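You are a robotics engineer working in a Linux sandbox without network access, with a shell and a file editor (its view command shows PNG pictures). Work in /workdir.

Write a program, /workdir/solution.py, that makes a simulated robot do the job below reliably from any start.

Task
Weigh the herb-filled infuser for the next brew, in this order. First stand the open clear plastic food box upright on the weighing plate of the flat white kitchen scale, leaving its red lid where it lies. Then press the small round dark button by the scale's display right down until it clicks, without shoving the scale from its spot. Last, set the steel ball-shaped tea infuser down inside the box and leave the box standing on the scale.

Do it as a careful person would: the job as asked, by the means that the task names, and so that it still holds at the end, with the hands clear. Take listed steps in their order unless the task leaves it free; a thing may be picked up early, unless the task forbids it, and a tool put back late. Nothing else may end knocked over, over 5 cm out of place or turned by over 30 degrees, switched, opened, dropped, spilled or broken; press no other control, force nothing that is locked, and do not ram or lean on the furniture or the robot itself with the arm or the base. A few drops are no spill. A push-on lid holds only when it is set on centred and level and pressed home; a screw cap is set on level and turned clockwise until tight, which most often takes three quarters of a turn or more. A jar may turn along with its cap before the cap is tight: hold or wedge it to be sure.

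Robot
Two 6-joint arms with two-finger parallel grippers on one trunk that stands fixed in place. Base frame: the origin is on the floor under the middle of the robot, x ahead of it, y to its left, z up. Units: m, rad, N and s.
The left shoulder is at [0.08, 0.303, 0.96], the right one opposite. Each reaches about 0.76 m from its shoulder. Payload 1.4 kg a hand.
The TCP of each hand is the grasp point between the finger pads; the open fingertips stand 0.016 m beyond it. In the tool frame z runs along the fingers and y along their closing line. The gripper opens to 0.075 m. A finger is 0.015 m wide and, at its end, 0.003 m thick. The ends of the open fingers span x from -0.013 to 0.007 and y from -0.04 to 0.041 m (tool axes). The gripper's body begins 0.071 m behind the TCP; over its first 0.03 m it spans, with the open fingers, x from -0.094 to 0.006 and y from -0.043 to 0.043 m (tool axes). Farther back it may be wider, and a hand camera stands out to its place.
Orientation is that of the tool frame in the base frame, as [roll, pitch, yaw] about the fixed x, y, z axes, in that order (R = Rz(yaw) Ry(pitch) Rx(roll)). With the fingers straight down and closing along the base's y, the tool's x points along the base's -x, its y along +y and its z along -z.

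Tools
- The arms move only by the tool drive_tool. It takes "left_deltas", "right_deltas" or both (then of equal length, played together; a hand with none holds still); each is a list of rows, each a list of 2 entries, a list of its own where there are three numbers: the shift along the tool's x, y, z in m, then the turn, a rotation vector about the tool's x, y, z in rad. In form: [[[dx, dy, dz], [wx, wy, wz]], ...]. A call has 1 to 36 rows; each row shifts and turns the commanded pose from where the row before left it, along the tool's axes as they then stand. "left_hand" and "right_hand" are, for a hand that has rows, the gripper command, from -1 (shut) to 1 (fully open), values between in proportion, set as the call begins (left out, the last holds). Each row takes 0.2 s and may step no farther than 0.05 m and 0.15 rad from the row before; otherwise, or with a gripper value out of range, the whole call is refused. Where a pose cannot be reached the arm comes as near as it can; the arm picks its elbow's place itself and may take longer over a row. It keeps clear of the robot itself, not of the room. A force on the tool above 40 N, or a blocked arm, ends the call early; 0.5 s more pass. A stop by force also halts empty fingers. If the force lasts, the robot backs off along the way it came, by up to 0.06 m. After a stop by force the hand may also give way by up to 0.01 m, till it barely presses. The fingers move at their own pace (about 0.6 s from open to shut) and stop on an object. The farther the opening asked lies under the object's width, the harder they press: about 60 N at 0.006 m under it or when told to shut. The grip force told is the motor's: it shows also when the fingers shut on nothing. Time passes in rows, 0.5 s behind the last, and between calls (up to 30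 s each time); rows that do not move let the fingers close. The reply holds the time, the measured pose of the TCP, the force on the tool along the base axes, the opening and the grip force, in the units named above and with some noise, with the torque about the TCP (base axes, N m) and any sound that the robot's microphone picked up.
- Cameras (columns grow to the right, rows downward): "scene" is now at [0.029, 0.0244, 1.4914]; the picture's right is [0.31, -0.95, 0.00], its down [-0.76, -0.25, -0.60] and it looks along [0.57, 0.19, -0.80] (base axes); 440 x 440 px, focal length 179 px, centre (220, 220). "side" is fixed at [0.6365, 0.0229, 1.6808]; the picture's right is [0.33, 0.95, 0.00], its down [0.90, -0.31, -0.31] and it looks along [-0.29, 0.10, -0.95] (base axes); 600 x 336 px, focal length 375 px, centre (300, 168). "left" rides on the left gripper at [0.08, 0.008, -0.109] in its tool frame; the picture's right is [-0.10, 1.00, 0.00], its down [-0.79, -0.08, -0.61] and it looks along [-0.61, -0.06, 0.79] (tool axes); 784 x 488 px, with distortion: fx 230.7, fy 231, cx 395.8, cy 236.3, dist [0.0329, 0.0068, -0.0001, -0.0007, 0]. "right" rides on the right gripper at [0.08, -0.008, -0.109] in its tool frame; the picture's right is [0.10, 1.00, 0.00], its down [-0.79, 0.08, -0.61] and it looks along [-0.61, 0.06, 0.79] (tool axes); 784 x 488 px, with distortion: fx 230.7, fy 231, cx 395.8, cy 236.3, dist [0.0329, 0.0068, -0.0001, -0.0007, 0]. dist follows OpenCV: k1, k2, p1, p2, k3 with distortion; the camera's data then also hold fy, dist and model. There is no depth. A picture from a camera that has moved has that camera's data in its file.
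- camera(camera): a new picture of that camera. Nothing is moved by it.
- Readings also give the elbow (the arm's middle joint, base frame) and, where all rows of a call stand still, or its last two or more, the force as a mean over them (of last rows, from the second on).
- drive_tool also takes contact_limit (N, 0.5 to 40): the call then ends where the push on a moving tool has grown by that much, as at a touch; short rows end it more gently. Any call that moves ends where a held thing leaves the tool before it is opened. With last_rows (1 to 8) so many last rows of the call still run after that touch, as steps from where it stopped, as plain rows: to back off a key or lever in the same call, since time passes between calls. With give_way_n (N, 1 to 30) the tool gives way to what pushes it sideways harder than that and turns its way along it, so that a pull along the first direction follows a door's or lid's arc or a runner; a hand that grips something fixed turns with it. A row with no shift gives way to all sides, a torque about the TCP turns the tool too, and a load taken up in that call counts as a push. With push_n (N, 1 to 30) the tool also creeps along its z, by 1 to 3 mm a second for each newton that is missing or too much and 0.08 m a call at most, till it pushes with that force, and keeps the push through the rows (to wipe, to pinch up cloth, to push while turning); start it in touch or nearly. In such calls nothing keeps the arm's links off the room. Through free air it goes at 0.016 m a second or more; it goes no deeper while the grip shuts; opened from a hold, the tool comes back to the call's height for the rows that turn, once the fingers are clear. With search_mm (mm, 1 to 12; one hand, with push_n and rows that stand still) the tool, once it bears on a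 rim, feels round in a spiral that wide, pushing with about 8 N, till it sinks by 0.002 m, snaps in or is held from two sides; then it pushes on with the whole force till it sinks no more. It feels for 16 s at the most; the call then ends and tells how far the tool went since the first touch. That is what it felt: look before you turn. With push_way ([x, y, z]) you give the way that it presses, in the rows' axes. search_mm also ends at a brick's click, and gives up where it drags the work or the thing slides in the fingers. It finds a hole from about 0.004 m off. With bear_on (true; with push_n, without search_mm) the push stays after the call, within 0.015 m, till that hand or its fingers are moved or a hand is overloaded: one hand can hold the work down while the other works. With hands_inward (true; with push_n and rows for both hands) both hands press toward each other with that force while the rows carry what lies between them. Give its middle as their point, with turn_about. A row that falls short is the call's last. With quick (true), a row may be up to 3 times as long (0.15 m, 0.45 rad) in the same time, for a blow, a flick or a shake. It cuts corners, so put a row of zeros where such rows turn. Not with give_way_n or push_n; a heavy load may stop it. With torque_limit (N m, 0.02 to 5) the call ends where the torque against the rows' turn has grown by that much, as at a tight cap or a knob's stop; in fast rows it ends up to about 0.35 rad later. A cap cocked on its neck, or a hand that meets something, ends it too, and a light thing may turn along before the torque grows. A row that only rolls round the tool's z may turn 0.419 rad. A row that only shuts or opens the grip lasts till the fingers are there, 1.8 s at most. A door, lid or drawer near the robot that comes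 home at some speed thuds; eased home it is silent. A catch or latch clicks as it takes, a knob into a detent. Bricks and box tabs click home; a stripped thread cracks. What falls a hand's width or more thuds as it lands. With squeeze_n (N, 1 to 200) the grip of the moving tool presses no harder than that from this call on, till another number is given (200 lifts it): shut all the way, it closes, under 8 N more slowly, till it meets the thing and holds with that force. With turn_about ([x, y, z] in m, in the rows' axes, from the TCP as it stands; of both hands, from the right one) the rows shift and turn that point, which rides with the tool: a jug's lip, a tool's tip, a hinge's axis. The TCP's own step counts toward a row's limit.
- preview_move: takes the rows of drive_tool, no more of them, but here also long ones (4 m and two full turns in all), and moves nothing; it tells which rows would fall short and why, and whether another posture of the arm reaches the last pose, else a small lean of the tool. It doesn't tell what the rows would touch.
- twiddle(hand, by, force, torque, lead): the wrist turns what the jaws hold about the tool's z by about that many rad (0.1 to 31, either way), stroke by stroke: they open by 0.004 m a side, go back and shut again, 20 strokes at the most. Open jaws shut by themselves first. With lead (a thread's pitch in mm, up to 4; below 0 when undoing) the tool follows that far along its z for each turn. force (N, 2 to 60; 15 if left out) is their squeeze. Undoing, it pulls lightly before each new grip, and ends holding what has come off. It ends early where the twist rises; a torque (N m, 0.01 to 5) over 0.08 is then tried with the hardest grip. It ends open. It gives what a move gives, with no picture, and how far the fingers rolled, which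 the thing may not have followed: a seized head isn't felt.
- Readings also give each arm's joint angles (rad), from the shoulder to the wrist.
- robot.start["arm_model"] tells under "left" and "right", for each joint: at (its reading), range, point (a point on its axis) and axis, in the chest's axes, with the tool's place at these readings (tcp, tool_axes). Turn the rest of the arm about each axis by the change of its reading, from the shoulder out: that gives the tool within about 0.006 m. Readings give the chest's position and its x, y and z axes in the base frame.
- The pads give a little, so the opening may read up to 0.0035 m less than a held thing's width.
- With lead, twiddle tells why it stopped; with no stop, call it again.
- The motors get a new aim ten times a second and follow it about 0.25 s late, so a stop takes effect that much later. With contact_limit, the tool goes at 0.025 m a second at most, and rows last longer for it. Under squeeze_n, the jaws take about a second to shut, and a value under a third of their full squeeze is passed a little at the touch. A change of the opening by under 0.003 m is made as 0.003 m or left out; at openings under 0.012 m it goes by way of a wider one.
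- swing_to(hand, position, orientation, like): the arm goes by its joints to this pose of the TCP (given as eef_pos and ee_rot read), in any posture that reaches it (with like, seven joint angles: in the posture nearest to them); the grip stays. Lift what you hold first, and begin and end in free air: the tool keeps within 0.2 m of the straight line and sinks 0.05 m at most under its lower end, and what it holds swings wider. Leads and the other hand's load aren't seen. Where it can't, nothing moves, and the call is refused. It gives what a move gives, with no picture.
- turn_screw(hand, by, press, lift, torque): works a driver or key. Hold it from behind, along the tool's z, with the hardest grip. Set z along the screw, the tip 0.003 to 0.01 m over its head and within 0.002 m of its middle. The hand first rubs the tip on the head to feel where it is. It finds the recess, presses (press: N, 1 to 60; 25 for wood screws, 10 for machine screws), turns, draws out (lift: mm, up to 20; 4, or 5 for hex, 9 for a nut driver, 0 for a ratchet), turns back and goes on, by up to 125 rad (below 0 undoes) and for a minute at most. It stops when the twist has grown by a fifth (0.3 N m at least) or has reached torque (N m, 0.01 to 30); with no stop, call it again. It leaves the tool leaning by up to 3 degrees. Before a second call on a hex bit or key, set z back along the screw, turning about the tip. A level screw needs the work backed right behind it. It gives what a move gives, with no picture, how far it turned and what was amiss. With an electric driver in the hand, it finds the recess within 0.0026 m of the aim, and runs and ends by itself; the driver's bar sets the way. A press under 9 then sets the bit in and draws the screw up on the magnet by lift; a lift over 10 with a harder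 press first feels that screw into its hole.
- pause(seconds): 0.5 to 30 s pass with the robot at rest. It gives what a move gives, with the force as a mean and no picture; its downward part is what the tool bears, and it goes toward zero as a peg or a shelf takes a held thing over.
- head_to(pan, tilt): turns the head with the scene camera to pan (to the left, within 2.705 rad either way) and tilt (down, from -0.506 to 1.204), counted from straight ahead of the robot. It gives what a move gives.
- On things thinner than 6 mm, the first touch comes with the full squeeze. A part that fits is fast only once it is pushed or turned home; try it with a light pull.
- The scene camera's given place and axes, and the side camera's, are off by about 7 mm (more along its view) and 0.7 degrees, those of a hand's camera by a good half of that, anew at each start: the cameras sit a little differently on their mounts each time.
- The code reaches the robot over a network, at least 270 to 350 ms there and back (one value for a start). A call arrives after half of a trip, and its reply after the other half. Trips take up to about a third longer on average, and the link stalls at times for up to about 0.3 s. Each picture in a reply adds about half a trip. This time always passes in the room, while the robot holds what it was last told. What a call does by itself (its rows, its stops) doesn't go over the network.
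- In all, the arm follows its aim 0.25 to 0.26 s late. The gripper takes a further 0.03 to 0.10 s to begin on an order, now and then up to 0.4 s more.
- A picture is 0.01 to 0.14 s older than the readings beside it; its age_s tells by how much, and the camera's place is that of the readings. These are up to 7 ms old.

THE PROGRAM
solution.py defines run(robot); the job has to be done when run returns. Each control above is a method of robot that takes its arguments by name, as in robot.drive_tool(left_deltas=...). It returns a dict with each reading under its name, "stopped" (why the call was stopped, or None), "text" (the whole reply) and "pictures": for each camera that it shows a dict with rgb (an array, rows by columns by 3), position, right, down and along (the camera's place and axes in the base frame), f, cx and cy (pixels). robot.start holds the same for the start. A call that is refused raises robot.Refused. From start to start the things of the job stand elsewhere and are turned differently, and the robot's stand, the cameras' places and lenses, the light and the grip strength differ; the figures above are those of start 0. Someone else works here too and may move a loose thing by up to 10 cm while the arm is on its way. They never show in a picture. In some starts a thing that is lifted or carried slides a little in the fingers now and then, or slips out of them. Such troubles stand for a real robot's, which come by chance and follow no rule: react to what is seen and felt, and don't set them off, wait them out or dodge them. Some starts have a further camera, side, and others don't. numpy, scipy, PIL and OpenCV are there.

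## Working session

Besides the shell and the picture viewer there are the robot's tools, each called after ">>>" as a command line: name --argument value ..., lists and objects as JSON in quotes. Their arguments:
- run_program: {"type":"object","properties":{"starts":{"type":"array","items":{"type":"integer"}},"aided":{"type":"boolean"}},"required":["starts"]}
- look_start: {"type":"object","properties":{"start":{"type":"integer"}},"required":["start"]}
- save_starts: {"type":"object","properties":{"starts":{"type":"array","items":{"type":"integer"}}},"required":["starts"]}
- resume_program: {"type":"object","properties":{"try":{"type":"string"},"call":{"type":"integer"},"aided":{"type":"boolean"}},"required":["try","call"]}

Start 0 reads:
clock: 0.0
left_eef_pos: [0.3324, 0.3431, 0.954]
left_ee_rot: [3.137, 0.002, 3.131]
left_ft_force: [0.5, -0.1, -0.5]
left_torque: [0.01, 0.0, -0.04]
left_gripper_width: 0.075
left_finger_force: 0.0
left_joint angles: [-0.133, 0.182, 0.0, 1.731, 1.227, 1.576, -0.143]
left_elbow: [0.127, 0.3089, 1.22]
right_eef_pos: [0.272, 0.0053, 0.955]
right_ee_rot: [3.131, -0.002, -3.138]
right_ft_force: [0.6, 0.1, 0.1]
right_torque: [0.02, 0.0, 0.01]
right_gripper_width: 0.075
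right_finger_force: 0.1
right_joint angles: [0.869, 0.492, 0.0, 1.307, 1.335, 1.562, 0.867]
right_elbow: [0.153, -0.1889, 1.1928]
chest position: [-0.0001, 0.0001, 0.9599]
chest axes: [[1.0, -0.0002, 0.0], [0.0002, 1.0, 0.0], [0.0, 0.0, 1.0]]
head pan, tilt: [0.314, 0.927]
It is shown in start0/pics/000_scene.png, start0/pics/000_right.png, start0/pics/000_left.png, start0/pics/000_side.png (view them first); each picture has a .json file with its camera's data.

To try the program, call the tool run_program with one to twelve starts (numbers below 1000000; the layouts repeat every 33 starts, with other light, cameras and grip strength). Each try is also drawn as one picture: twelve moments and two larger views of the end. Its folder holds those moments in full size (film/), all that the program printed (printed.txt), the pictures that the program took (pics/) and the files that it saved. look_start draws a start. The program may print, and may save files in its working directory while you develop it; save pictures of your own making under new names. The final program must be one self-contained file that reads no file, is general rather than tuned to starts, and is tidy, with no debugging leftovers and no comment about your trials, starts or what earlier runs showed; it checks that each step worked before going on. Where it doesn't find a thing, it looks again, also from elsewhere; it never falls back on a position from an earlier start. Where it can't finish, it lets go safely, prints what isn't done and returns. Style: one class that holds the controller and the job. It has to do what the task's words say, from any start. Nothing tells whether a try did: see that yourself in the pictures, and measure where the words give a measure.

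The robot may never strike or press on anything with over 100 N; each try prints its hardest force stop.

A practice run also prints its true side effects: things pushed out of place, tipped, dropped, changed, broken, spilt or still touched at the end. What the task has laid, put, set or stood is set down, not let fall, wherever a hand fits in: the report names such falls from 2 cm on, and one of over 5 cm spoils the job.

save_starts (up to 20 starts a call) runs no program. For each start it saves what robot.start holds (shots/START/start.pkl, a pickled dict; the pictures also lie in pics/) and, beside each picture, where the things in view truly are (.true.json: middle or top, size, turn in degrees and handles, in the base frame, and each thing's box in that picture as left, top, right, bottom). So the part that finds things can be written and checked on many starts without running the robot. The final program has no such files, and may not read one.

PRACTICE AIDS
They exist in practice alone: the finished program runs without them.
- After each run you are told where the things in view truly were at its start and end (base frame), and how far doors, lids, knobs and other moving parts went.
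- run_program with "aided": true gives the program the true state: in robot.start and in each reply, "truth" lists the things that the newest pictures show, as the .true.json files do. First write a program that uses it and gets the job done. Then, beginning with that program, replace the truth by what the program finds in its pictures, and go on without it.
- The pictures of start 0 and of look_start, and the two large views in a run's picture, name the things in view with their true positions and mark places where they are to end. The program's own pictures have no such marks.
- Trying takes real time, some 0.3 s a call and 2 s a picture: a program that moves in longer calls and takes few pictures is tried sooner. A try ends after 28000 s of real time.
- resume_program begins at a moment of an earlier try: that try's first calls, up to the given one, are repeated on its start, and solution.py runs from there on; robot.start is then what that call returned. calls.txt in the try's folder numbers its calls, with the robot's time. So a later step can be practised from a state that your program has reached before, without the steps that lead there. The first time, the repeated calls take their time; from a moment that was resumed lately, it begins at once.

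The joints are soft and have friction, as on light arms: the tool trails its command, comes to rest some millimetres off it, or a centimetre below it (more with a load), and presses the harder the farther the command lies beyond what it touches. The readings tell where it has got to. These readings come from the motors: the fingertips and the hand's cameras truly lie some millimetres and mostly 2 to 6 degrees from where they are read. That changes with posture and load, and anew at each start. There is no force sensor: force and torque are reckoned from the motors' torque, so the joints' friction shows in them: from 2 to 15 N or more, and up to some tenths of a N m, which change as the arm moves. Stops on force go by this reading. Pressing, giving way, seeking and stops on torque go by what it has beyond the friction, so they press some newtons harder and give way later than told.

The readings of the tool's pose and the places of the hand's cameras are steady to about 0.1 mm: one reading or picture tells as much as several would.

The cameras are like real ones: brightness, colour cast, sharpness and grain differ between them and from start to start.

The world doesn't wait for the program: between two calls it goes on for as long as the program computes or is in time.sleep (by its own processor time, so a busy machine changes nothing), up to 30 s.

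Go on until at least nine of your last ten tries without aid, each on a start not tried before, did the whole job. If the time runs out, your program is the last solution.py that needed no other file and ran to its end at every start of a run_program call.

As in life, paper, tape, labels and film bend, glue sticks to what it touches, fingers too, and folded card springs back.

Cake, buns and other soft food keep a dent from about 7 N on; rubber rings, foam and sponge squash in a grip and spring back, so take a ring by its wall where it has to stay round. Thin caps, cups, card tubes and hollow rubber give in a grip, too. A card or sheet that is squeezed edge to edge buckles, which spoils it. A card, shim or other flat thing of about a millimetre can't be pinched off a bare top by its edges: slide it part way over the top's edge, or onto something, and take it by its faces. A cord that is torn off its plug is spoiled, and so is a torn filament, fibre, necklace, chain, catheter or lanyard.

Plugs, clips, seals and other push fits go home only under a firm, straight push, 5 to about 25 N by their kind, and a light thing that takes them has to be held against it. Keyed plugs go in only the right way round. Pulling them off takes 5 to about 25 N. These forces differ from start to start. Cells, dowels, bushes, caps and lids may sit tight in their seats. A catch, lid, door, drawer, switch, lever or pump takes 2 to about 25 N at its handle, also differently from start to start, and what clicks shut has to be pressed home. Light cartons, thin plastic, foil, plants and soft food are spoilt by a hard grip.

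```bash
cd /workdir; ls -laR . | head -50; for f in start0/pics/*.json; do echo $f; cat $f; echo; done; nproc; free -g; python3 -V; pip list 2>/dev/null
```

```text
.:
total 16
drwxr-xr-x  4 agent agent 4096 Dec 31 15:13 .
drwxr-xr-x 22 root  root  4096 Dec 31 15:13 ..
drwxr-xr-x  2 agent agent 4096 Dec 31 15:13 pics
drwxr-xr-x  3 agent agent 4096 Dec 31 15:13 start0

./pics:
total 8
drwxr-xr-x 2 agent agent 4096 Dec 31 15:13 .
drwxr-xr-x 4 agent agent 4096 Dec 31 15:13 ..

./start0:
total 12
drwxr-xr-x 3 agent agent 4096 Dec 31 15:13 .
drwxr-xr-x 4 agent agent 4096 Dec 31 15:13 ..
drwxr-xr-x 2 agent agent 4096 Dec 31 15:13 pics

./start0/pics:
total 1668
drwxr-xr-x 2 agent agent   4096 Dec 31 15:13 .
drwxr-xr-x 3 agent agent   4096 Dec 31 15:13 ..
-rw-r--r-- 1 agent agent    276 Jan  1  1970 000_left.json
-rw-r--r-- 1 agent agent 549903 Jan  1  1970 000_left.png
-rw-r--r-- 1 agent agent    278 Jan  1  1970 000_right.json
-rw-r--r-- 1 agent agent 467239 Jan  1  1970 000_right.png
-rw-r--r-- 1 agent agent    196 Jan  1  1970 000_scene.json
-rw-r--r-- 1 agent agent 279779 Jan  1  1970 000_scene.png
-rw-r--r-- 1 agent agent    195 Jan  1  1970 000_side.json
-rw-r--r-- 1 agent agent 375356 Jan  1  1970 000_side.png
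start0/pics/000_left.json
{"position": [0.2524, 0.3507, 1.0627], "right": [0.107, 0.9942, 0.0048], "down": [0.7843, -0.0874, 0.6143], "along": [0.6111, -0.062, -0.7891], "f": 230.7, "cx": 395.8, "cy": 236.3, "fy": 231.0, "dist": [0.0329, 0.0068, -0.0001, -0.0007, 0], "model": "radial", "age_s": 0.111}
start0/pics/000_right.json
{"position": [0.1917, -0.0032, 1.0648], "right": [-0.1013, 0.9948, 0.0105], "down": [0.7873, 0.0737, 0.6121], "along": [0.6082, 0.0704, -0.7907], "f": 230.7, "cx": 395.8, "cy": 236.3, "fy": 231.0, "dist": [0.0329, 0.0068, -0.0001, -0.0007, 0], "model": "radial", "age_s": 0.107}
start0/pics/000_scene.json
{"position": [0.029, 0.0244, 1.4914], "right": [0.3088, -0.9511, 0.0], "down": [-0.761, -0.2471, -0.5998], "along": [0.5705, 0.1852, -0.8002], "f": 178.9, "cx": 220.0, "cy": 220.0, "age_s": 0.111}
start0/pics/000_side.json
{"position": [0.6365, 0.0229, 1.6808], "right": [0.3256, 0.9455, 0.0], "down": [0.8983, -0.3093, -0.312], "along": [-0.295, 0.1016, -0.9501], "f": 375.4, "cx": 300.0, "cy": 168.0, "age_s": 0.116}
2
               total        used        free      shared  buff/cache   available
Mem:               3           0           3           0           0           3
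Swap:              0           0           0
Python 3.13.15
```

View /workdir/start0/pics/000_scene.png

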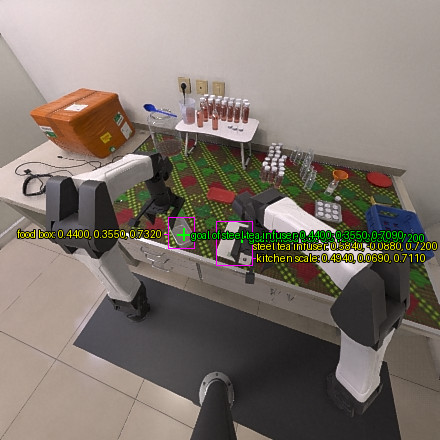

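View /workdir/start0/pics/000_right.png

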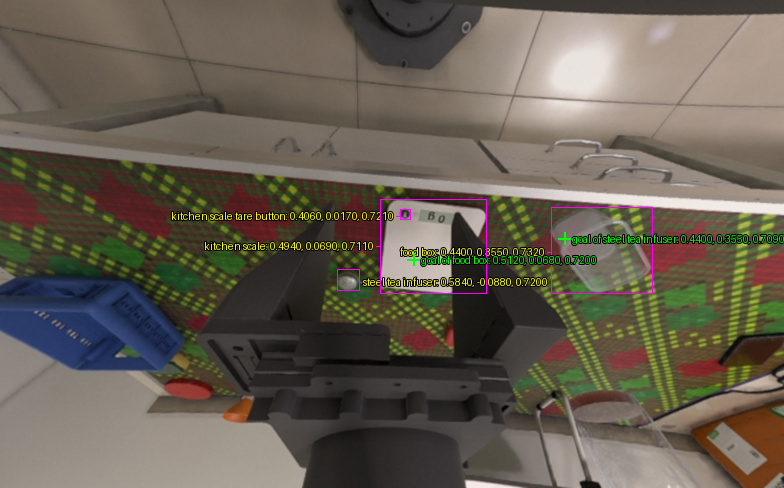

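View /workdir/start0/pics/000_left.png

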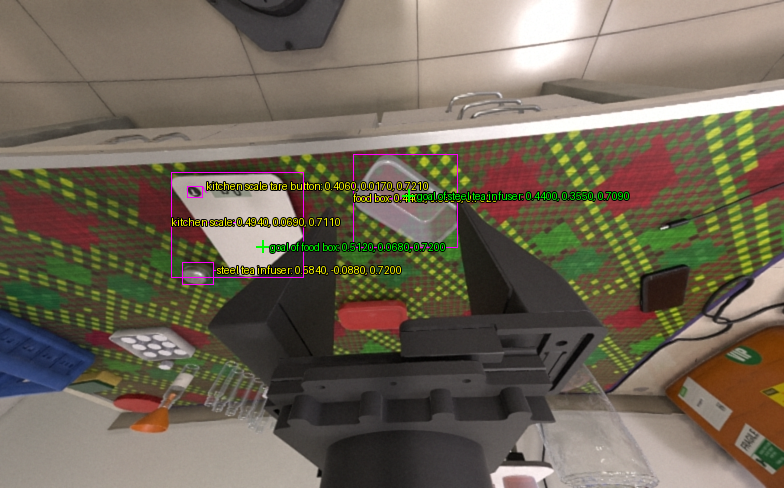

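View /workdir/start0/pics/000_side.png

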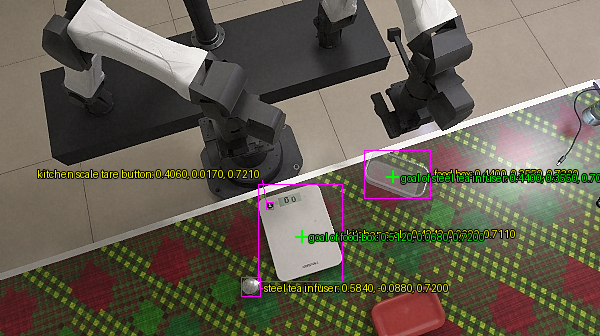

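>>> save_starts --starts '[0,1,2,3,4,5,6,7,8,9,10,11,12,13,14,15,16,17,18,19]'

```text
shots/0: start.pkl, pics/000_scene.true.json, pics/000_right.true.json, pics/000_left.true.json, pics/000_side.true.json
shots/1: start.pkl, pics/000_scene.true.json, pics/000_right.true.json, pics/000_left.true.json, pics/000_side.true.json
shots/2: start.pkl, pics/000_scene.true.json, pics/000_right.true.json, pics/000_left.true.json, pics/000_side.true.json
shots/3: start.pkl, pics/000_scene.true.json, pics/000_right.true.json, pics/000_left.true.json, pics/000_side.true.json
shots/4: start.pkl, pics/000_scene.true.json, pics/000_right.true.json, pics/000_left.true.json, pics/000_side.true.json
shots/5: start.pkl, pics/000_scene.true.json, pics/000_right.true.json, pics/000_left.true.json, pics/000_side.true.json
shots/6: start.pkl, pics/000_scene.true.json, pics/000_right.true.json, pics/000_left.true.json, pics/000_side.true.json
shots/7: start.pkl, pics/000_scene.true.json, pics/000_right.true.json, pics/000_left.true.json, pics/000_side.true.json
shots/8: start.pkl, pics/000_scene.true.json, pics/000_right.true.json, pics/000_left.true.json, pics/000_side.true.json
shots/9: start.pkl, pics/000_scene.true.json, pics/000_right.true.json, pics/000_left.true.json, pics/000_side.true.json
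shots/10: start.pkl, pics/000_scene.true.json, pics/000_right.true.json, pics/000_left.true.json, pics/000_side.true.json
shots/11: start.pkl, pics/000_scene.true.json, pics/000_right.true.json, pics/000_left.true.json, pics/000_side.true.json
shots/12: start.pkl, pics/000_scene.true.json, pics/000_right.true.json, pics/000_left.true.json, pics/000_side.true.json
shots/13: start.pkl, pics/000_scene.true.json, pics/000_right.true.json, pics/000_left.true.json, pics/000_side.true.json
shots/14: start.pkl, pics/000_scene.true.json, pics/000_right.true.json, pics/000_left.true.json, pics/000_side.true.json
shots/15: start.pkl, pics/000_scene.true.json, pics/000_right.true.json, pics/000_left.true.json, pics/000_side.true.json
shots/16: start.pkl, pics/000_scene.true.json, pics/000_right.true.json, pics/000_left.true.json, pics/000_side.true.json
shots/17: start.pkl, pics/000_scene.true.json, pics/000_right.true.json, pics/000_left.true.json, pics/000_side.true.json
shots/18: start.pkl, pics/000_scene.true.json, pics/000_right.true.json, pics/000_left.true.json, pics/000_side.true.json
shots/19: start.pkl, pics/000_scene.true.json, pics/000_right.true.json, pics/000_left.true.json, pics/000_side.true.json
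```

```bash
cd /workdir; python3 -c "
import numpy, scipy, PIL, cv2
print(numpy.__version__, scipy.__version__, PIL.__version__, cv2.__version__)
"; python3 -c "import torch"; python3 -c "import sklearn"; python3 -c "import matplotlib"; which gcc g++ cc clang; lscpu | head -30; df -h /workdir; ls $(python3 -c "import numpy,os;print(os.path.dirname(os.path.dirname(numpy.__file__)))")
```

```text
2.3.5 1.16.1 12.3.0 4.12.0
Filesystem      Size  Used Avail Use% Mounted on
/dev/vda        252G  1.5G   80G   2% /
OpenGL
PIL
__pycache__
absl
absl_py-2.2.2.dist-info
etils
etils-1.12.0.dist-info
fsspec
fsspec-2024.12.0.dist-info
glfw
glfw-2.10.0.dist-info
importlib_resources
importlib_resources-6.4.4.dist-info
mujoco
mujoco-3.10.0.dist-info
mujoco.libs
numpy
numpy-2.3.5.dist-info
numpy.libs
pillow-12.3.0.dist-info
pillow.libs
pyopengl-3.1.10.dist-info
scipy
scipy-1.16.1.dist-info
scipy.libs
typing_extensions-4.15.0.dist-info
typing_extensions.py
zipp
zipp-3.21.0.dist-infoTraceback (most recent call last):
  File "<string>", line 1, in <module>
    import torch
ModuleNotFoundError: No module named 'torch'
Traceback (most recent call last):
  File "<string>", line 1, in <module>
    import sklearn
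ModuleNotFoundError: No module named 'sklearn'
Traceback (most recent call last):
  File "<string>", line 1, in <module>
    import matplotlib
ModuleNotFoundError: No module named 'matplotlib'
which: no gcc in (/usr/local/sbin:/usr/local/bin:/usr/sbin:/usr/bin:/sbin:/bin)
which: no g++ in (/usr/local/sbin:/usr/local/bin:/usr/sbin:/usr/bin:/sbin:/bin)
which: no cc in (/usr/local/sbin:/usr/local/bin:/usr/sbin:/usr/bin:/sbin:/bin)
which: no clang in (/usr/local/sbin:/usr/local/bin:/usr/sbin:/usr/bin:/sbin:/bin)
bash: lscpu: command not found
```

```bash
cd /workdir; ls shots/0 shots/0/pics; cat shots/0/pics/000_scene.true.json; echo; cat shots/0/pics/000_right.true.json; echo; python3 -c "
import pickle
d=pickle.load(open('shots/0/start.pkl','rb'))
for k,v in d.items():
    if k=='pictures':
        for c,p in v.items():
            print(c,{kk:(vv if kk!='rgb' else (vv.shape,vv.dtype)) for kk,vv in p.items()})
    else: print(k,repr(v))
"
```

```text
shots/0:
pics
start.pkl

shots/0/pics:
000_left.json
000_left.png
000_left.true.json
000_right.json
000_right.png
000_right.true.json
000_scene.json
000_scene.png
000_scene.true.json
000_side.json
000_side.png
000_side.true.json
{"time_s": 0.0, "things": [{"name": "food box", "centre": [0.44, 0.355, 0.732], "size": [0.162, 0.09, 0.061], "yaw": 49.0, "tilt": 0, "foot_top_z": [0.702, 0.763], "box": [168, 217, 194, 248]}, {"name": "kitchen scale pan", "top": [0.512, 0.068, 0.72], "size": [0.146, 0.14], "yaw": -92.0}, {"name": "kitchen scale tare button", "centre": [0.406, 0.017, 0.721], "handles": [[0.406, 0.017, 0.723]], "moves": "slides", "axis": [0.0, 0.0, -1.0], "now": -0.0, "shut_open": [0.0, 0.002]}, {"name": "steel tea infuser", "centre": [0.584, -0.088, 0.72], "size": [0.045, 0.045, 0.037], "yaw": -127.0, "tilt": 0, "foot_top_z":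 [0.702, 0.739], "box": [269, 231, 277, 238]}, {"name": "kitchen scale", "centre": [0.494, 0.069, 0.711], "size": [0.17, 0.22, 0.018], "yaw": -92.0, "tilt": 0, "foot_top_z": [0.702, 0.72], "box": [216, 221, 252, 265]}]}
{"time_s": 0.0, "things": [{"name": "food box", "centre": [0.44, 0.355, 0.732], "size": [0.162, 0.09, 0.061], "yaw": 49.0, "tilt": 0, "foot_top_z": [0.702, 0.763], "box": [551, 207, 652, 293]}, {"name": "kitchen scale pan", "top": [0.512, 0.068, 0.72], "size": [0.146, 0.14], "yaw": -92.0}, {"name": "kitchen scale tare button", "centre": [0.406, 0.017, 0.721], "handles": [[0.406, 0.017, 0.723]], "moves": "slides", "axis": [0.0, 0.0, -1.0], "now": -0.0, "shut_open": [0.0, 0.002], "box": [400, 209, 410, 219]}, {"name": "steel tea infuser", "centre": [0.584, -0.088, 0.72], "size": [0.045, 0.045, 0.037], "yaw": -127.0, "tilt": 0, "foot_top_z": [0.702, 0.739], "box": [337, 269, 359, 290]}, {"name": "kitchen scale", "centre": [0.494, 0.069, 0.711], "size": [0.17, 0.22, 0.018], "yaw": -92.0, "tilt": 0, "foot_top_z": [0.702, 0.72], "box": [380, 199, 486, 293]}]}
stopped None
text 'clock: 0.0\nleft_eef_pos: [0.3324, 0.3431, 0.954]\nleft_ee_rot: [3.137, 0.002, 3.131]\nleft_ft_force: [0.5, -0.1, -0.5]\nleft_torque: [0.01, 0.0, -0.04]\nleft_gripper_width: 0.075\nleft_finger_force: 0.0\nleft_joint angles: [-0.133, 0.182, 0.0, 1.731, 1.227, 1.576, -0.143]\nleft_elbow: [0.127, 0.3089, 1.22]\nright_eef_pos: [0.272, 0.0053, 0.955]\nright_ee_rot: [3.131, -0.002, -3.138]\nright_ft_force: [0.6, 0.1, 0.1]\nright_torque: [0.02, 0.0, 0.01]\nright_gripper_width: 0.075\nright_finger_force: 0.1\nright_joint angles: [0.869, 0.492, 0.0, 1.307, 1.335, 1.562, 0.867]\nright_elbow: [0.153, -0.1889, 1.1928]\nchest position: [-0.0001, 0.0001, 0.9599]\nchest axes: [[1.0, -0.0002, 0.0], [0.0002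, 1.0, 0.0], [0.0, 0.0, 1.0]]\nhead pan, tilt: [0.314, 0.927]'
clock 0.0
left_eef_pos [0.3324, 0.3431, 0.954]
left_ee_rot [3.137, 0.002, 3.131]
left_ft_force [0.5, -0.1, -0.5]
left_torque [0.01, 0.0, -0.04]
left_gripper_width 0.075
left_finger_force 0.0
left_joint angles [-0.133, 0.182, 0.0, 1.731, 1.227, 1.576, -0.143]
left_elbow [0.127, 0.3089, 1.22]
right_eef_pos [0.272, 0.0053, 0.955]
right_ee_rot [3.131, -0.002, -3.138]
right_ft_force [0.6, 0.1, 0.1]
right_torque [0.02, 0.0, 0.01]
right_gripper_width 0.075
right_finger_force 0.1
right_joint angles [0.869, 0.492, 0.0, 1.307, 1.335, 1.562, 0.867]
right_elbow [0.153, -0.1889, 1.1928]
chest position [-0.0001, 0.0001, 0.9599]
chest axes [[1.0, -0.0002, 0.0], [0.0002, 1.0, 0.0], [0.0, 0.0, 1.0]]
head pan, tilt [0.314, 0.927]
scene {'position': array([0.029 , 0.0244, 1.4914]), 'right': array([ 0.3088, -0.9511,  0.    ]), 'down': array([-0.761 , -0.2471, -0.5998]), 'along': array([ 0.5705,  0.1852, -0.8002]), 'f': 178.9, 'cx': 220.0, 'cy': 220.0, 'age_s': 0.111, 'rgb': ((440, 440, 3), dtype('uint8'))}
right {'position': array([ 0.1917, -0.0032,  1.0648]), 'right': array([-0.1013,  0.9948,  0.0105]), 'down': array([0.7873, 0.0737, 0.6121]), 'along': array([ 0.6082,  0.0704, -0.7907]), 'f': 230.7, 'cx': 395.8, 'cy': 236.3, 'fy': 231.0, 'dist': array([ 0.0329,  0.0068, -0.0001, -0.0007,  0.    ]), 'model': 'radial', 'age_s': 0.107, 'rgb': ((488, 784, 3), dtype('uint8'))}
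left {'position': array([0.2524, 0.3507, 1.0627]), 'right': array([0.107 , 0.9942, 0.0048]), 'down': array([ 0.7843, -0.0874,  0.6143]), 'along': array([ 0.6111, -0.062 , -0.7891]), 'f': 230.7, 'cx': 395.8, 'cy': 236.3, 'fy': 231.0, 'dist': array([ 0.0329,  0.0068, -0.0001, -0.0007,  0.    ]), 'model': 'radial', 'age_s': 0.111, 'rgb': ((488, 784, 3), dtype('uint8'))}
side {'position': array([0.6365, 0.0229, 1.6808]), 'right': array([0.3256, 0.9455, 0.    ]), 'down': array([ 0.8983, -0.3093, -0.312 ]), 'along': array([-0.295 ,  0.1016, -0.9501]), 'f': 375.4, 'cx': 300.0, 'cy': 168.0, 'age_s': 0.116, 'rgb': ((336, 600, 3), dtype('uint8'))}
arm_model {'left': {'at': [-0.13247, 0.18117, 0.0, 1.73067, 1.22749, 1.57516, -0.14312], 'range': [[-2.58309, 3.01942], [-1.53589, 2.05949], [0.0, 0.0], [0.03491, 3.05433], [-1.53589, 1.53589], [0.03491, 3.10669], [-2.05949, 2.05949]], 'point': [[0.06, 0.3, -0.0409], [0.0798, 0.3026, 0.0], [0.0798, 0.3026, 0.0], [0.127, 0.3089, 0.2597], [0.3757, 0.3421, 0.2343], [0.415, 0.3473, 0.1604], [0.376, 0.3423, 0.125]], 'axis': [[0.0, 0.0, -1.0], [-0.1321, 0.9912, 0.0], [0.0, 0.0, 0.0], [-0.1321, 0.9912, 0.0], [-0.1321, 0.9912, 0.0], [0.9912, 0.1321, 0.0024], [-0.0018, -0.0047, 1.0]], 'slides': [False, False, False, False, False, False, False], 'tcp': [0.3322, 0.3434, -0.0061], 'tool_axes': [[-0.9999, 0.0105, -0.0017], [0.0105, 0.9999, 0.0047], [0.0018, 0.0047, -1.0]]}, 'right': {'at': [0.86987, 0.49271, 0.0, 1.30795, 1.33448, 1.56224, 0.86656], 'range': [[-2.58309, 3.01942], [-1.53589, 2.05949], [0.0, 0.0], [0.03491, 3.05433], [-1.53589, 1.53589], [0.03491, 3.10669], [-2.05949, 2.05949]], 'point': [[0.06, -0.3, -0.0409], [0.0729, -0.2847, 0.0], [0.0729, -0.2847, 0.0], [0.1534, -0.1893, 0.2326], [0.3161, 0.0035, 0.2352], [0.3419, 0.034, 0.1615],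 [0.3163, 0.0042, 0.1259]], 'axis': [[0.0, 0.0, 1.0], [-0.7642, 0.645, 0.0], [0.0, 0.0, 0.0], [-0.7642, 0.645, 0.0], [-0.7642, 0.645, 0.0], [-0.645, -0.7642, -0.0066], [-0.0023, 0.0106, -0.9999]], 'slides': [False, False, False, False, False, False, False], 'tcp': [0.272, 0.0054, -0.005], 'tool_axes': [[-1.0, -0.0033, 0.0023], [-0.0032, 0.9999, 0.0106], [-0.0023, 0.0106, -0.9999]]}}
```

```bash
cd /workdir; cat > summ.py <<'E'
import pickle, json, glob, os, sys
import numpy as np
for s in sorted(int(x) for x in os.listdir('shots')):
    d=pickle.load(open(f'shots/{s}/start.pkl','rb'))
    T={}
    for f in glob.glob(f'shots/{s}/pics/*.true.json'):
        for t in json.load(open(f))['things']: T[t['name']]=t
    print(s, list(d['pictures']), 'L',d['left_eef_pos'],'R',d['right_eef_pos'], d['head pan, tilt'], d['chest position'])
    for n,t in T.items():
        print('    ',n,t.get('centre',t.get('top')),t.get('size'),t.get('yaw'),t.get('foot_top_z'))
E
python3 summ.py
```

```text
0 ['scene', 'right', 'left', 'side'] L [0.3324, 0.3431, 0.954] R [0.272, 0.0053, 0.955] [0.314, 0.927] [-0.0001, 0.0001, 0.9599]
     food box [0.44, 0.355, 0.732] [0.162, 0.09, 0.061] 49.0 [0.702, 0.763]
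     kitchen scale pan [0.512, 0.068, 0.72] [0.146, 0.14] -92.0 None
     kitchen scale tare button [0.406, 0.017, 0.721] None None None
     steel tea infuser [0.584, -0.088, 0.72] [0.045, 0.045, 0.037] -127.0 [0.702, 0.739]
     kitchen scale [0.494, 0.069, 0.711] [0.17, 0.22, 0.018] -92.0 [0.702, 0.72]
1 ['scene', 'right', 'left', 'side'] L [0.3293, 0.2153, 0.9831] R [0.3163, -0.1039, 0.9575] [0.19, 0.979] [-0.0001, 0.0001, 0.9599]
     food box [0.574, 0.214, 0.732] [0.162, 0.09, 0.061] 5.0 [0.702, 0.763]
     kitchen scale pan [0.615, 0.039, 0.72] [0.146, 0.14] -72.0 None
     kitchen scale tare button [0.533, -0.046, 0.721] None None None
     steel tea infuser [0.418, -0.147, 0.72] [0.045, 0.045, 0.037] -129.0 [0.702, 0.739]
     kitchen scale [0.598, 0.033, 0.711] [0.17, 0.22, 0.018] -72.0 [0.702, 0.72]
2 ['scene', 'right', 'left', 'side'] L [0.3271, 0.2241, 0.9522] R [0.2629, -0.0751, 0.9898] [0.075, 1.033] [-0.0001, -0.0001, 0.9598]
     food box [0.46, 0.292, 0.732] [0.162, 0.09, 0.061] 106.0 [0.702, 0.763]
     kitchen scale pan [0.577, 0.022, 0.72] [0.146, 0.14] -66.0 None
     kitchen scale tare button [0.505, -0.07, 0.721] None None None
     steel tea infuser [0.63, -0.257, 0.72] [0.045, 0.045, 0.037] -126.0 [0.702, 0.739]
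     kitchen scale [0.561, 0.015, 0.711] [0.17, 0.22, 0.018] -66.0 [0.702, 0.72]
3 ['scene', 'right', 'left', 'side'] L [0.2581, 0.4667, 0.9735] R [0.3058, -0.1311, 0.9865] [0.072, 0.878] [-0.0001, 0.0001, 0.9599]
     food box [0.641, 0.235, 0.732] [0.162, 0.09, 0.061] -151.0 [0.702, 0.763]
     kitchen scale pan [0.593, -0.105, 0.72] [0.146, 0.14] -79.0 None
     kitchen scale tare button [0.502, -0.179, 0.721] None None None
     steel tea infuser [0.632, -0.336, 0.72] [0.045, 0.045, 0.037] -171.0 [0.702, 0.739]
     kitchen scale [0.575, -0.108, 0.711] [0.17, 0.22, 0.018] -79.0 [0.702, 0.72]
4 ['scene', 'right', 'left', 'side'] L [0.2823, 0.5692, 0.9557] R [0.2692, -0.0364, 1.0004] [0.01, 0.923] [-0.0, -0.0, 0.9599]
     food box [0.594, 0.335, 0.732] [0.162, 0.09, 0.061] -158.0 [0.702, 0.763]
     kitchen scale pan [0.531, -0.012, 0.72] [0.146, 0.14] -50.0 None
     kitchen scale tare button [0.486, -0.12, 0.721] None None None
     steel tea infuser [0.471, -0.268, 0.72] [0.045, 0.045, 0.037] 69.0 [0.702, 0.739]
     kitchen scale [0.517, -0.023, 0.711] [0.17, 0.22, 0.018] -50.0 [0.702, 0.72]
     blue bottle cap [0.455, 0.924, 0.862] [0.031, 0.031, 0.012] -70.0 [0.856, 0.868]
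     barrel plug [0.543, 0.768, 0.707] [0.036, 0.01, 0.01] -65.0 [0.702, 0.712]
     water bottle [0.455, 0.924, 0.783] [0.058, 0.058, 0.163] -70.0 [0.702, 0.865]
5 ['scene', 'right', 'left', 'side'] L [0.2211, 0.6102, 0.9547] R [0.2726, -0.0221, 0.9537] [0.304, 1.175] [-0.0, 0.0001, 0.96]
     food box [0.476, 0.39, 0.732] [0.162, 0.09, 0.061] -145.0 [0.702, 0.763]
     kitchen scale pan [0.509, 0.081, 0.72] [0.146, 0.14] -106.0 None
     kitchen scale tare button [0.394, 0.057, 0.721] None None None
     steel tea infuser [0.469, -0.15, 0.72] [0.045, 0.045, 0.037] 43.0 [0.702, 0.739]
     kitchen scale [0.492, 0.086, 0.711] [0.17, 0.22, 0.018] -106.0 [0.702, 0.72]
     blue bottle cap [0.456, 0.974, 0.862] [0.031, 0.031, 0.012] -70.0 [0.856, 0.868]
6 ['scene', 'right', 'left', 'side'] L [0.2198, 0.5043, 1.0234] R [0.2672, -0.0464, 0.9536] [0.131, 0.96] [0.0001, 0.0001, 0.9601]
     food box [0.564, 0.318, 0.732] [0.162, 0.09, 0.061] 100.0 [0.702, 0.763]
     kitchen scale pan [0.697, 0.031, 0.72] [0.146, 0.14] -65.0 None
     kitchen scale tare button [0.627, -0.064, 0.721] None None None
     steel tea infuser [0.375, -0.124, 0.72] [0.045, 0.045, 0.037] -89.0 [0.702, 0.739]
     kitchen scale [0.681, 0.023, 0.711] [0.17, 0.22, 0.018] -65.0 [0.702, 0.72]
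7 ['scene', 'right', 'left', 'side'] L [0.3288, 0.2217, 0.954] R [0.3106, -0.1178, 0.9977] [-0.058, 1.185] [0.0, -0.0, 0.96]
     food box [0.414, 0.236, 0.732] [0.162, 0.09, 0.061] -121.0 [0.702, 0.763]
     kitchen scale pan [0.514, -0.031, 0.72] [0.146, 0.14] -79.0 None
     kitchen scale tare button [0.422, -0.104, 0.721] None None None
     steel tea infuser [0.63, -0.282, 0.72] [0.045, 0.045, 0.037] 166.0 [0.702, 0.739]
     kitchen scale [0.496, -0.034, 0.711] [0.17, 0.22, 0.018] -79.0 [0.702, 0.72]
8 ['scene', 'right', 'left', 'side'] L [0.2499, 0.4782, 1.0056] R [0.3221, -0.0846, 0.9546] [-0.096, 1.094] [0.0, 0.0, 0.9601]
     food box [0.603, 0.186, 0.732] [0.162, 0.09, 0.061] 75.0 [0.702, 0.763]
     kitchen scale pan [0.568, -0.019, 0.72] [0.146, 0.14] -98.0 None
     kitchen scale tare button [0.457, -0.058, 0.721] None None None
     steel tea infuser [0.521, -0.222, 0.72] [0.045, 0.045, 0.037] 64.0 [0.702, 0.739]
     kitchen scale [0.55, -0.016, 0.711] [0.17, 0.22, 0.018] -98.0 [0.702, 0.72]
9 ['scene', 'right', 'left', 'side'] L [0.2941, 0.558, 0.9553] R [0.2692, -0.0476, 0.9541] [0.211, 0.827] [0.0, -0.0002, 0.9599]
     food box [0.603, 0.249, 0.732] [0.162, 0.09, 0.061] 80.0 [0.702, 0.763]
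     kitchen scale pan [0.601, 0.023, 0.72] [0.146, 0.14] -66.0 None
     kitchen scale tare button [0.529, -0.069, 0.721] None None None
     steel tea infuser [0.605, -0.217, 0.72] [0.045, 0.045, 0.037] 58.0 [0.702, 0.739]
     kitchen scale [0.585, 0.016, 0.711] [0.17, 0.22, 0.018] -66.0 [0.702, 0.72]
     blue bottle cap [0.505, 0.924, 0.862] [0.031, 0.031, 0.012] -70.0 [0.856, 0.868]
     barrel plug [0.593, 0.768, 0.707] [0.036, 0.01, 0.01] -65.0 [0.702, 0.712]
10 ['scene', 'right', 'left', 'side'] L [0.2807, 0.1801, 1.0068] R [0.3254, -0.0765, 0.9541] [0.265, 0.876] [-0.0, 0.0001, 0.96]
     food box [0.438, 0.203, 0.732] [0.162, 0.09, 0.061] -163.0 [0.702, 0.763]
     kitchen scale pan [0.598, -0.051, 0.72] [0.146, 0.14] -94.0 None
     kitchen scale tare button [0.491, -0.1, 0.721] None None None
     steel tea infuser [0.43, -0.203, 0.72] [0.045, 0.045, 0.037] -134.0 [0.702, 0.739]
     kitchen scale [0.58, -0.05, 0.711] [0.17, 0.22, 0.018] -94.0 [0.702, 0.72]
11 ['scene', 'right', 'left', 'side'] L [0.3346, 0.5133, 0.9569] R [0.3097, -0.1229, 0.993] [-0.126, 0.935] [-0.0002, 0.0001, 0.9601]
     food box [0.479, 0.155, 0.732] [0.162, 0.09, 0.061] -123.0 [0.702, 0.763]
     kitchen scale pan [0.667, -0.082, 0.72] [0.146, 0.14] -89.0 None
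     kitchen scale tare button [0.564, -0.139, 0.721] None None None
     steel tea infuser [0.535, -0.361, 0.72] [0.045, 0.045, 0.037] -65.0 [0.702, 0.739]
     kitchen scale [0.649, -0.082, 0.711] [0.17, 0.22, 0.018] -89.0 [0.702, 0.72]
     blue bottle cap [0.506, 0.874, 0.862] [0.031, 0.031, 0.012] -70.0 [0.856, 0.868]
     barrel plug [0.594, 0.718, 0.707] [0.036, 0.01, 0.01] -65.0 [0.702, 0.712]
     water bottle [0.506, 0.874, 0.783] [0.058, 0.058, 0.163] -70.0 [0.702, 0.865]
12 ['scene', 'right', 'left', 'side'] L [0.3484, 0.2899, 0.9537] R [0.2696, -0.0395, 0.954] [0.01, 0.843] [-0.0, 0.0003, 0.9599]
     food box [0.491, 0.258, 0.732] [0.162, 0.09, 0.061] 94.0 [0.702, 0.763]
     kitchen scale pan [0.617, 0.016, 0.72] [0.146, 0.14] -90.0 None
     kitchen scale tare button [0.513, -0.039, 0.721] None None None
     steel tea infuser [0.468, -0.122, 0.72] [0.045, 0.045, 0.037] -147.0 [0.702, 0.739]
     kitchen scale [0.599, 0.016, 0.711] [0.17, 0.22, 0.018] -90.0 [0.702, 0.72]
13 ['scene', 'right', 'left', 'side'] L [0.2781, 0.1862, 1.0165] R [0.3239, -0.0808, 0.9544] [-0.079, 0.878] [0.0, -0.0001, 0.96]
     food box [0.659, 0.249, 0.732] [0.162, 0.09, 0.061] 174.0 [0.702, 0.763]
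     kitchen scale pan [0.601, 0.017, 0.72] [0.146, 0.14] -108.0 None
     kitchen scale tare button [0.485, -0.002, 0.721] None None None
     steel tea infuser [0.547, -0.279, 0.72] [0.045, 0.045, 0.037] 140.0 [0.702, 0.739]
     kitchen scale [0.584, 0.023, 0.711] [0.17, 0.22, 0.018] -108.0 [0.702, 0.72]
14 ['scene', 'right', 'left', 'side'] L [0.2843, 0.5674, 0.955] R [0.2701, -0.0429, 0.988] [0.159, 0.979] [0.0, 0.0001, 0.96]
     food box [0.576, 0.274, 0.732] [0.162, 0.09, 0.061] 11.0 [0.702, 0.763]
     kitchen scale pan [0.533, -0.015, 0.72] [0.146, 0.14] -78.0 None
     kitchen scale tare button [0.443, -0.091, 0.721] None None None
     steel tea infuser [0.455, -0.167, 0.72] [0.045, 0.045, 0.037] 20.0 [0.702, 0.739]
     kitchen scale [0.515, -0.019, 0.711] [0.17, 0.22, 0.018] -78.0 [0.702, 0.72]
     blue bottle cap [0.505, 0.924, 0.862] [0.031, 0.031, 0.012] -70.0 [0.856, 0.868]
     barrel plug [0.593, 0.768, 0.707] [0.036, 0.01, 0.01] -65.0 [0.702, 0.712]
15 ['scene', 'right', 'left', 'side'] L [0.3489, 0.2358, 1.0019] R [0.3098, -0.1241, 0.977] [-0.033, 1.075] [-0.0002, -0.0, 0.96]
     food box [0.441, 0.231, 0.732] [0.162, 0.09, 0.061] -5.0 [0.702, 0.763]
     kitchen scale pan [0.695, -0.056, 0.72] [0.146, 0.14] -105.0 None
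     kitchen scale tare button [0.581, -0.082, 0.721] None None None
     steel tea infuser [0.46, -0.231, 0.72] [0.045, 0.045, 0.037] -160.0 [0.702, 0.739]
     kitchen scale [0.678, -0.051, 0.711] [0.17, 0.22, 0.018] -105.0 [0.702, 0.72]
16 ['scene', 'right', 'left', 'side'] L [0.2926, 0.5609, 0.9561] R [0.3235, -0.0806, 0.9541] [-0.093, 1.131] [0.0, 0.0002, 0.96]
     food box [0.558, 0.234, 0.732] [0.162, 0.09, 0.061] 149.0 [0.702, 0.763]
     kitchen scale pan [0.618, 0.05, 0.72] [0.146, 0.14] -90.0 None
     kitchen scale tare button [0.514, -0.005, 0.721] None None None
     steel tea infuser [0.478, -0.281, 0.72] [0.045, 0.045, 0.037] -134.0 [0.702, 0.739]
     kitchen scale [0.6, 0.05, 0.711] [0.17, 0.22, 0.018] -90.0 [0.702, 0.72]
17 ['scene', 'right', 'left', 'side'] L [0.2357, 0.4912, 0.9898] R [0.3165, -0.1026, 0.9544] [0.272, 1.201] [0.0002, -0.0001, 0.96]
     food box [0.449, 0.248, 0.732] [0.162, 0.09, 0.061] -99.0 [0.702, 0.763]
     kitchen scale pan [0.457, -0.032, 0.72] [0.146, 0.14] -72.0 None
     kitchen scale tare button [0.376, -0.117, 0.721] None None None
     steel tea infuser [0.416, -0.198, 0.72] [0.045, 0.045, 0.037] 98.0 [0.702, 0.739]
     kitchen scale [0.44, -0.038, 0.711] [0.17, 0.22, 0.018] -72.0 [0.702, 0.72]
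18 ['scene', 'right', 'left', 'side'] L [0.2896, 0.1663, 0.9935] R [0.3249, -0.0737, 0.9541] [0.147, 1.112] [0.0001, 0.0001, 0.96]
     food box [0.416, 0.216, 0.732] [0.162, 0.09, 0.061] -102.0 [0.702, 0.763]
     kitchen scale pan [0.566, -0.031, 0.72] [0.146, 0.14] -107.0 None
     kitchen scale tare button [0.451, -0.053, 0.721] None None None
     steel tea infuser [0.587, -0.207, 0.72] [0.045, 0.045, 0.037] 125.0 [0.702, 0.739]
     kitchen scale [0.549, -0.026, 0.711] [0.17, 0.22, 0.018] -107.0 [0.702, 0.72]
19 ['scene', 'right', 'left', 'side'] L [0.3026, 0.2514, 1.0203] R [0.2714, -0.0347, 0.9534] [0.112, 0.929] [0.0001, -0.0, 0.96]
     food box [0.448, 0.309, 0.732] [0.162, 0.09, 0.061] -52.0 [0.702, 0.763]
     kitchen scale pan [0.551, 0.027, 0.72] [0.146, 0.14] -86.0 None
     kitchen scale tare button [0.451, -0.035, 0.721] None None None
     steel tea infuser [0.577, -0.252, 0.72] [0.045, 0.045, 0.037] -133.0 [0.702, 0.739]
     kitchen scale [0.533, 0.026, 0.711] [0.17, 0.22, 0.018] -86.0 [0.702, 0.72]
```

```bash
cd /workdir; mkdir -p v; cat > mont.py <<'E'
import pickle, sys, cv2, numpy as np
cam=sys.argv[1]; ss=[int(x) for x in sys.argv[2].split(',')]; cols=int(sys.argv[3]); sc=float(sys.argv[4]) if len(sys.argv)>4 else 1
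ims=[]
for s in ss:
    d=pickle.load(open(f'shots/{s}/start.pkl','rb'))
    im=d['pictures'][cam]['rgb'][:,:,::-1].copy()
    im=cv2.resize(im,None,fx=sc,fy=sc,interpolation=cv2.INTER_CUBIC)
    cv2.putText(im,str(s),(5,20),0,0.7,(0,255,255),2)
    ims.append(im)
h=max(i.shape[0] for i in ims); w=max(i.shape[1] for i in ims)
rows=(len(ims)+cols-1)//cols
M=np.zeros((rows*h,cols*w,3),np.uint8)
for k,i in enumerate(ims): M[(k//cols)*h:(k//cols)*h+i.shape[0],(k%cols)*w:(k%cols)*w+i.shape[1]]=i
cv2.imwrite('v/m.png',M)
E
python3 mont.py scene 0,1,2,3,4,5,6,7,8,9,10,11 4; cp v/m.png v/m1.png; python3 mont.py side 0,1,2,3,4,5,6,7,8 3; cp v/m.png v/m2.png; python3 mont.py left 1,2,3,7 2; cp v/m.png v/m3.png
```

```text
(no output)
```

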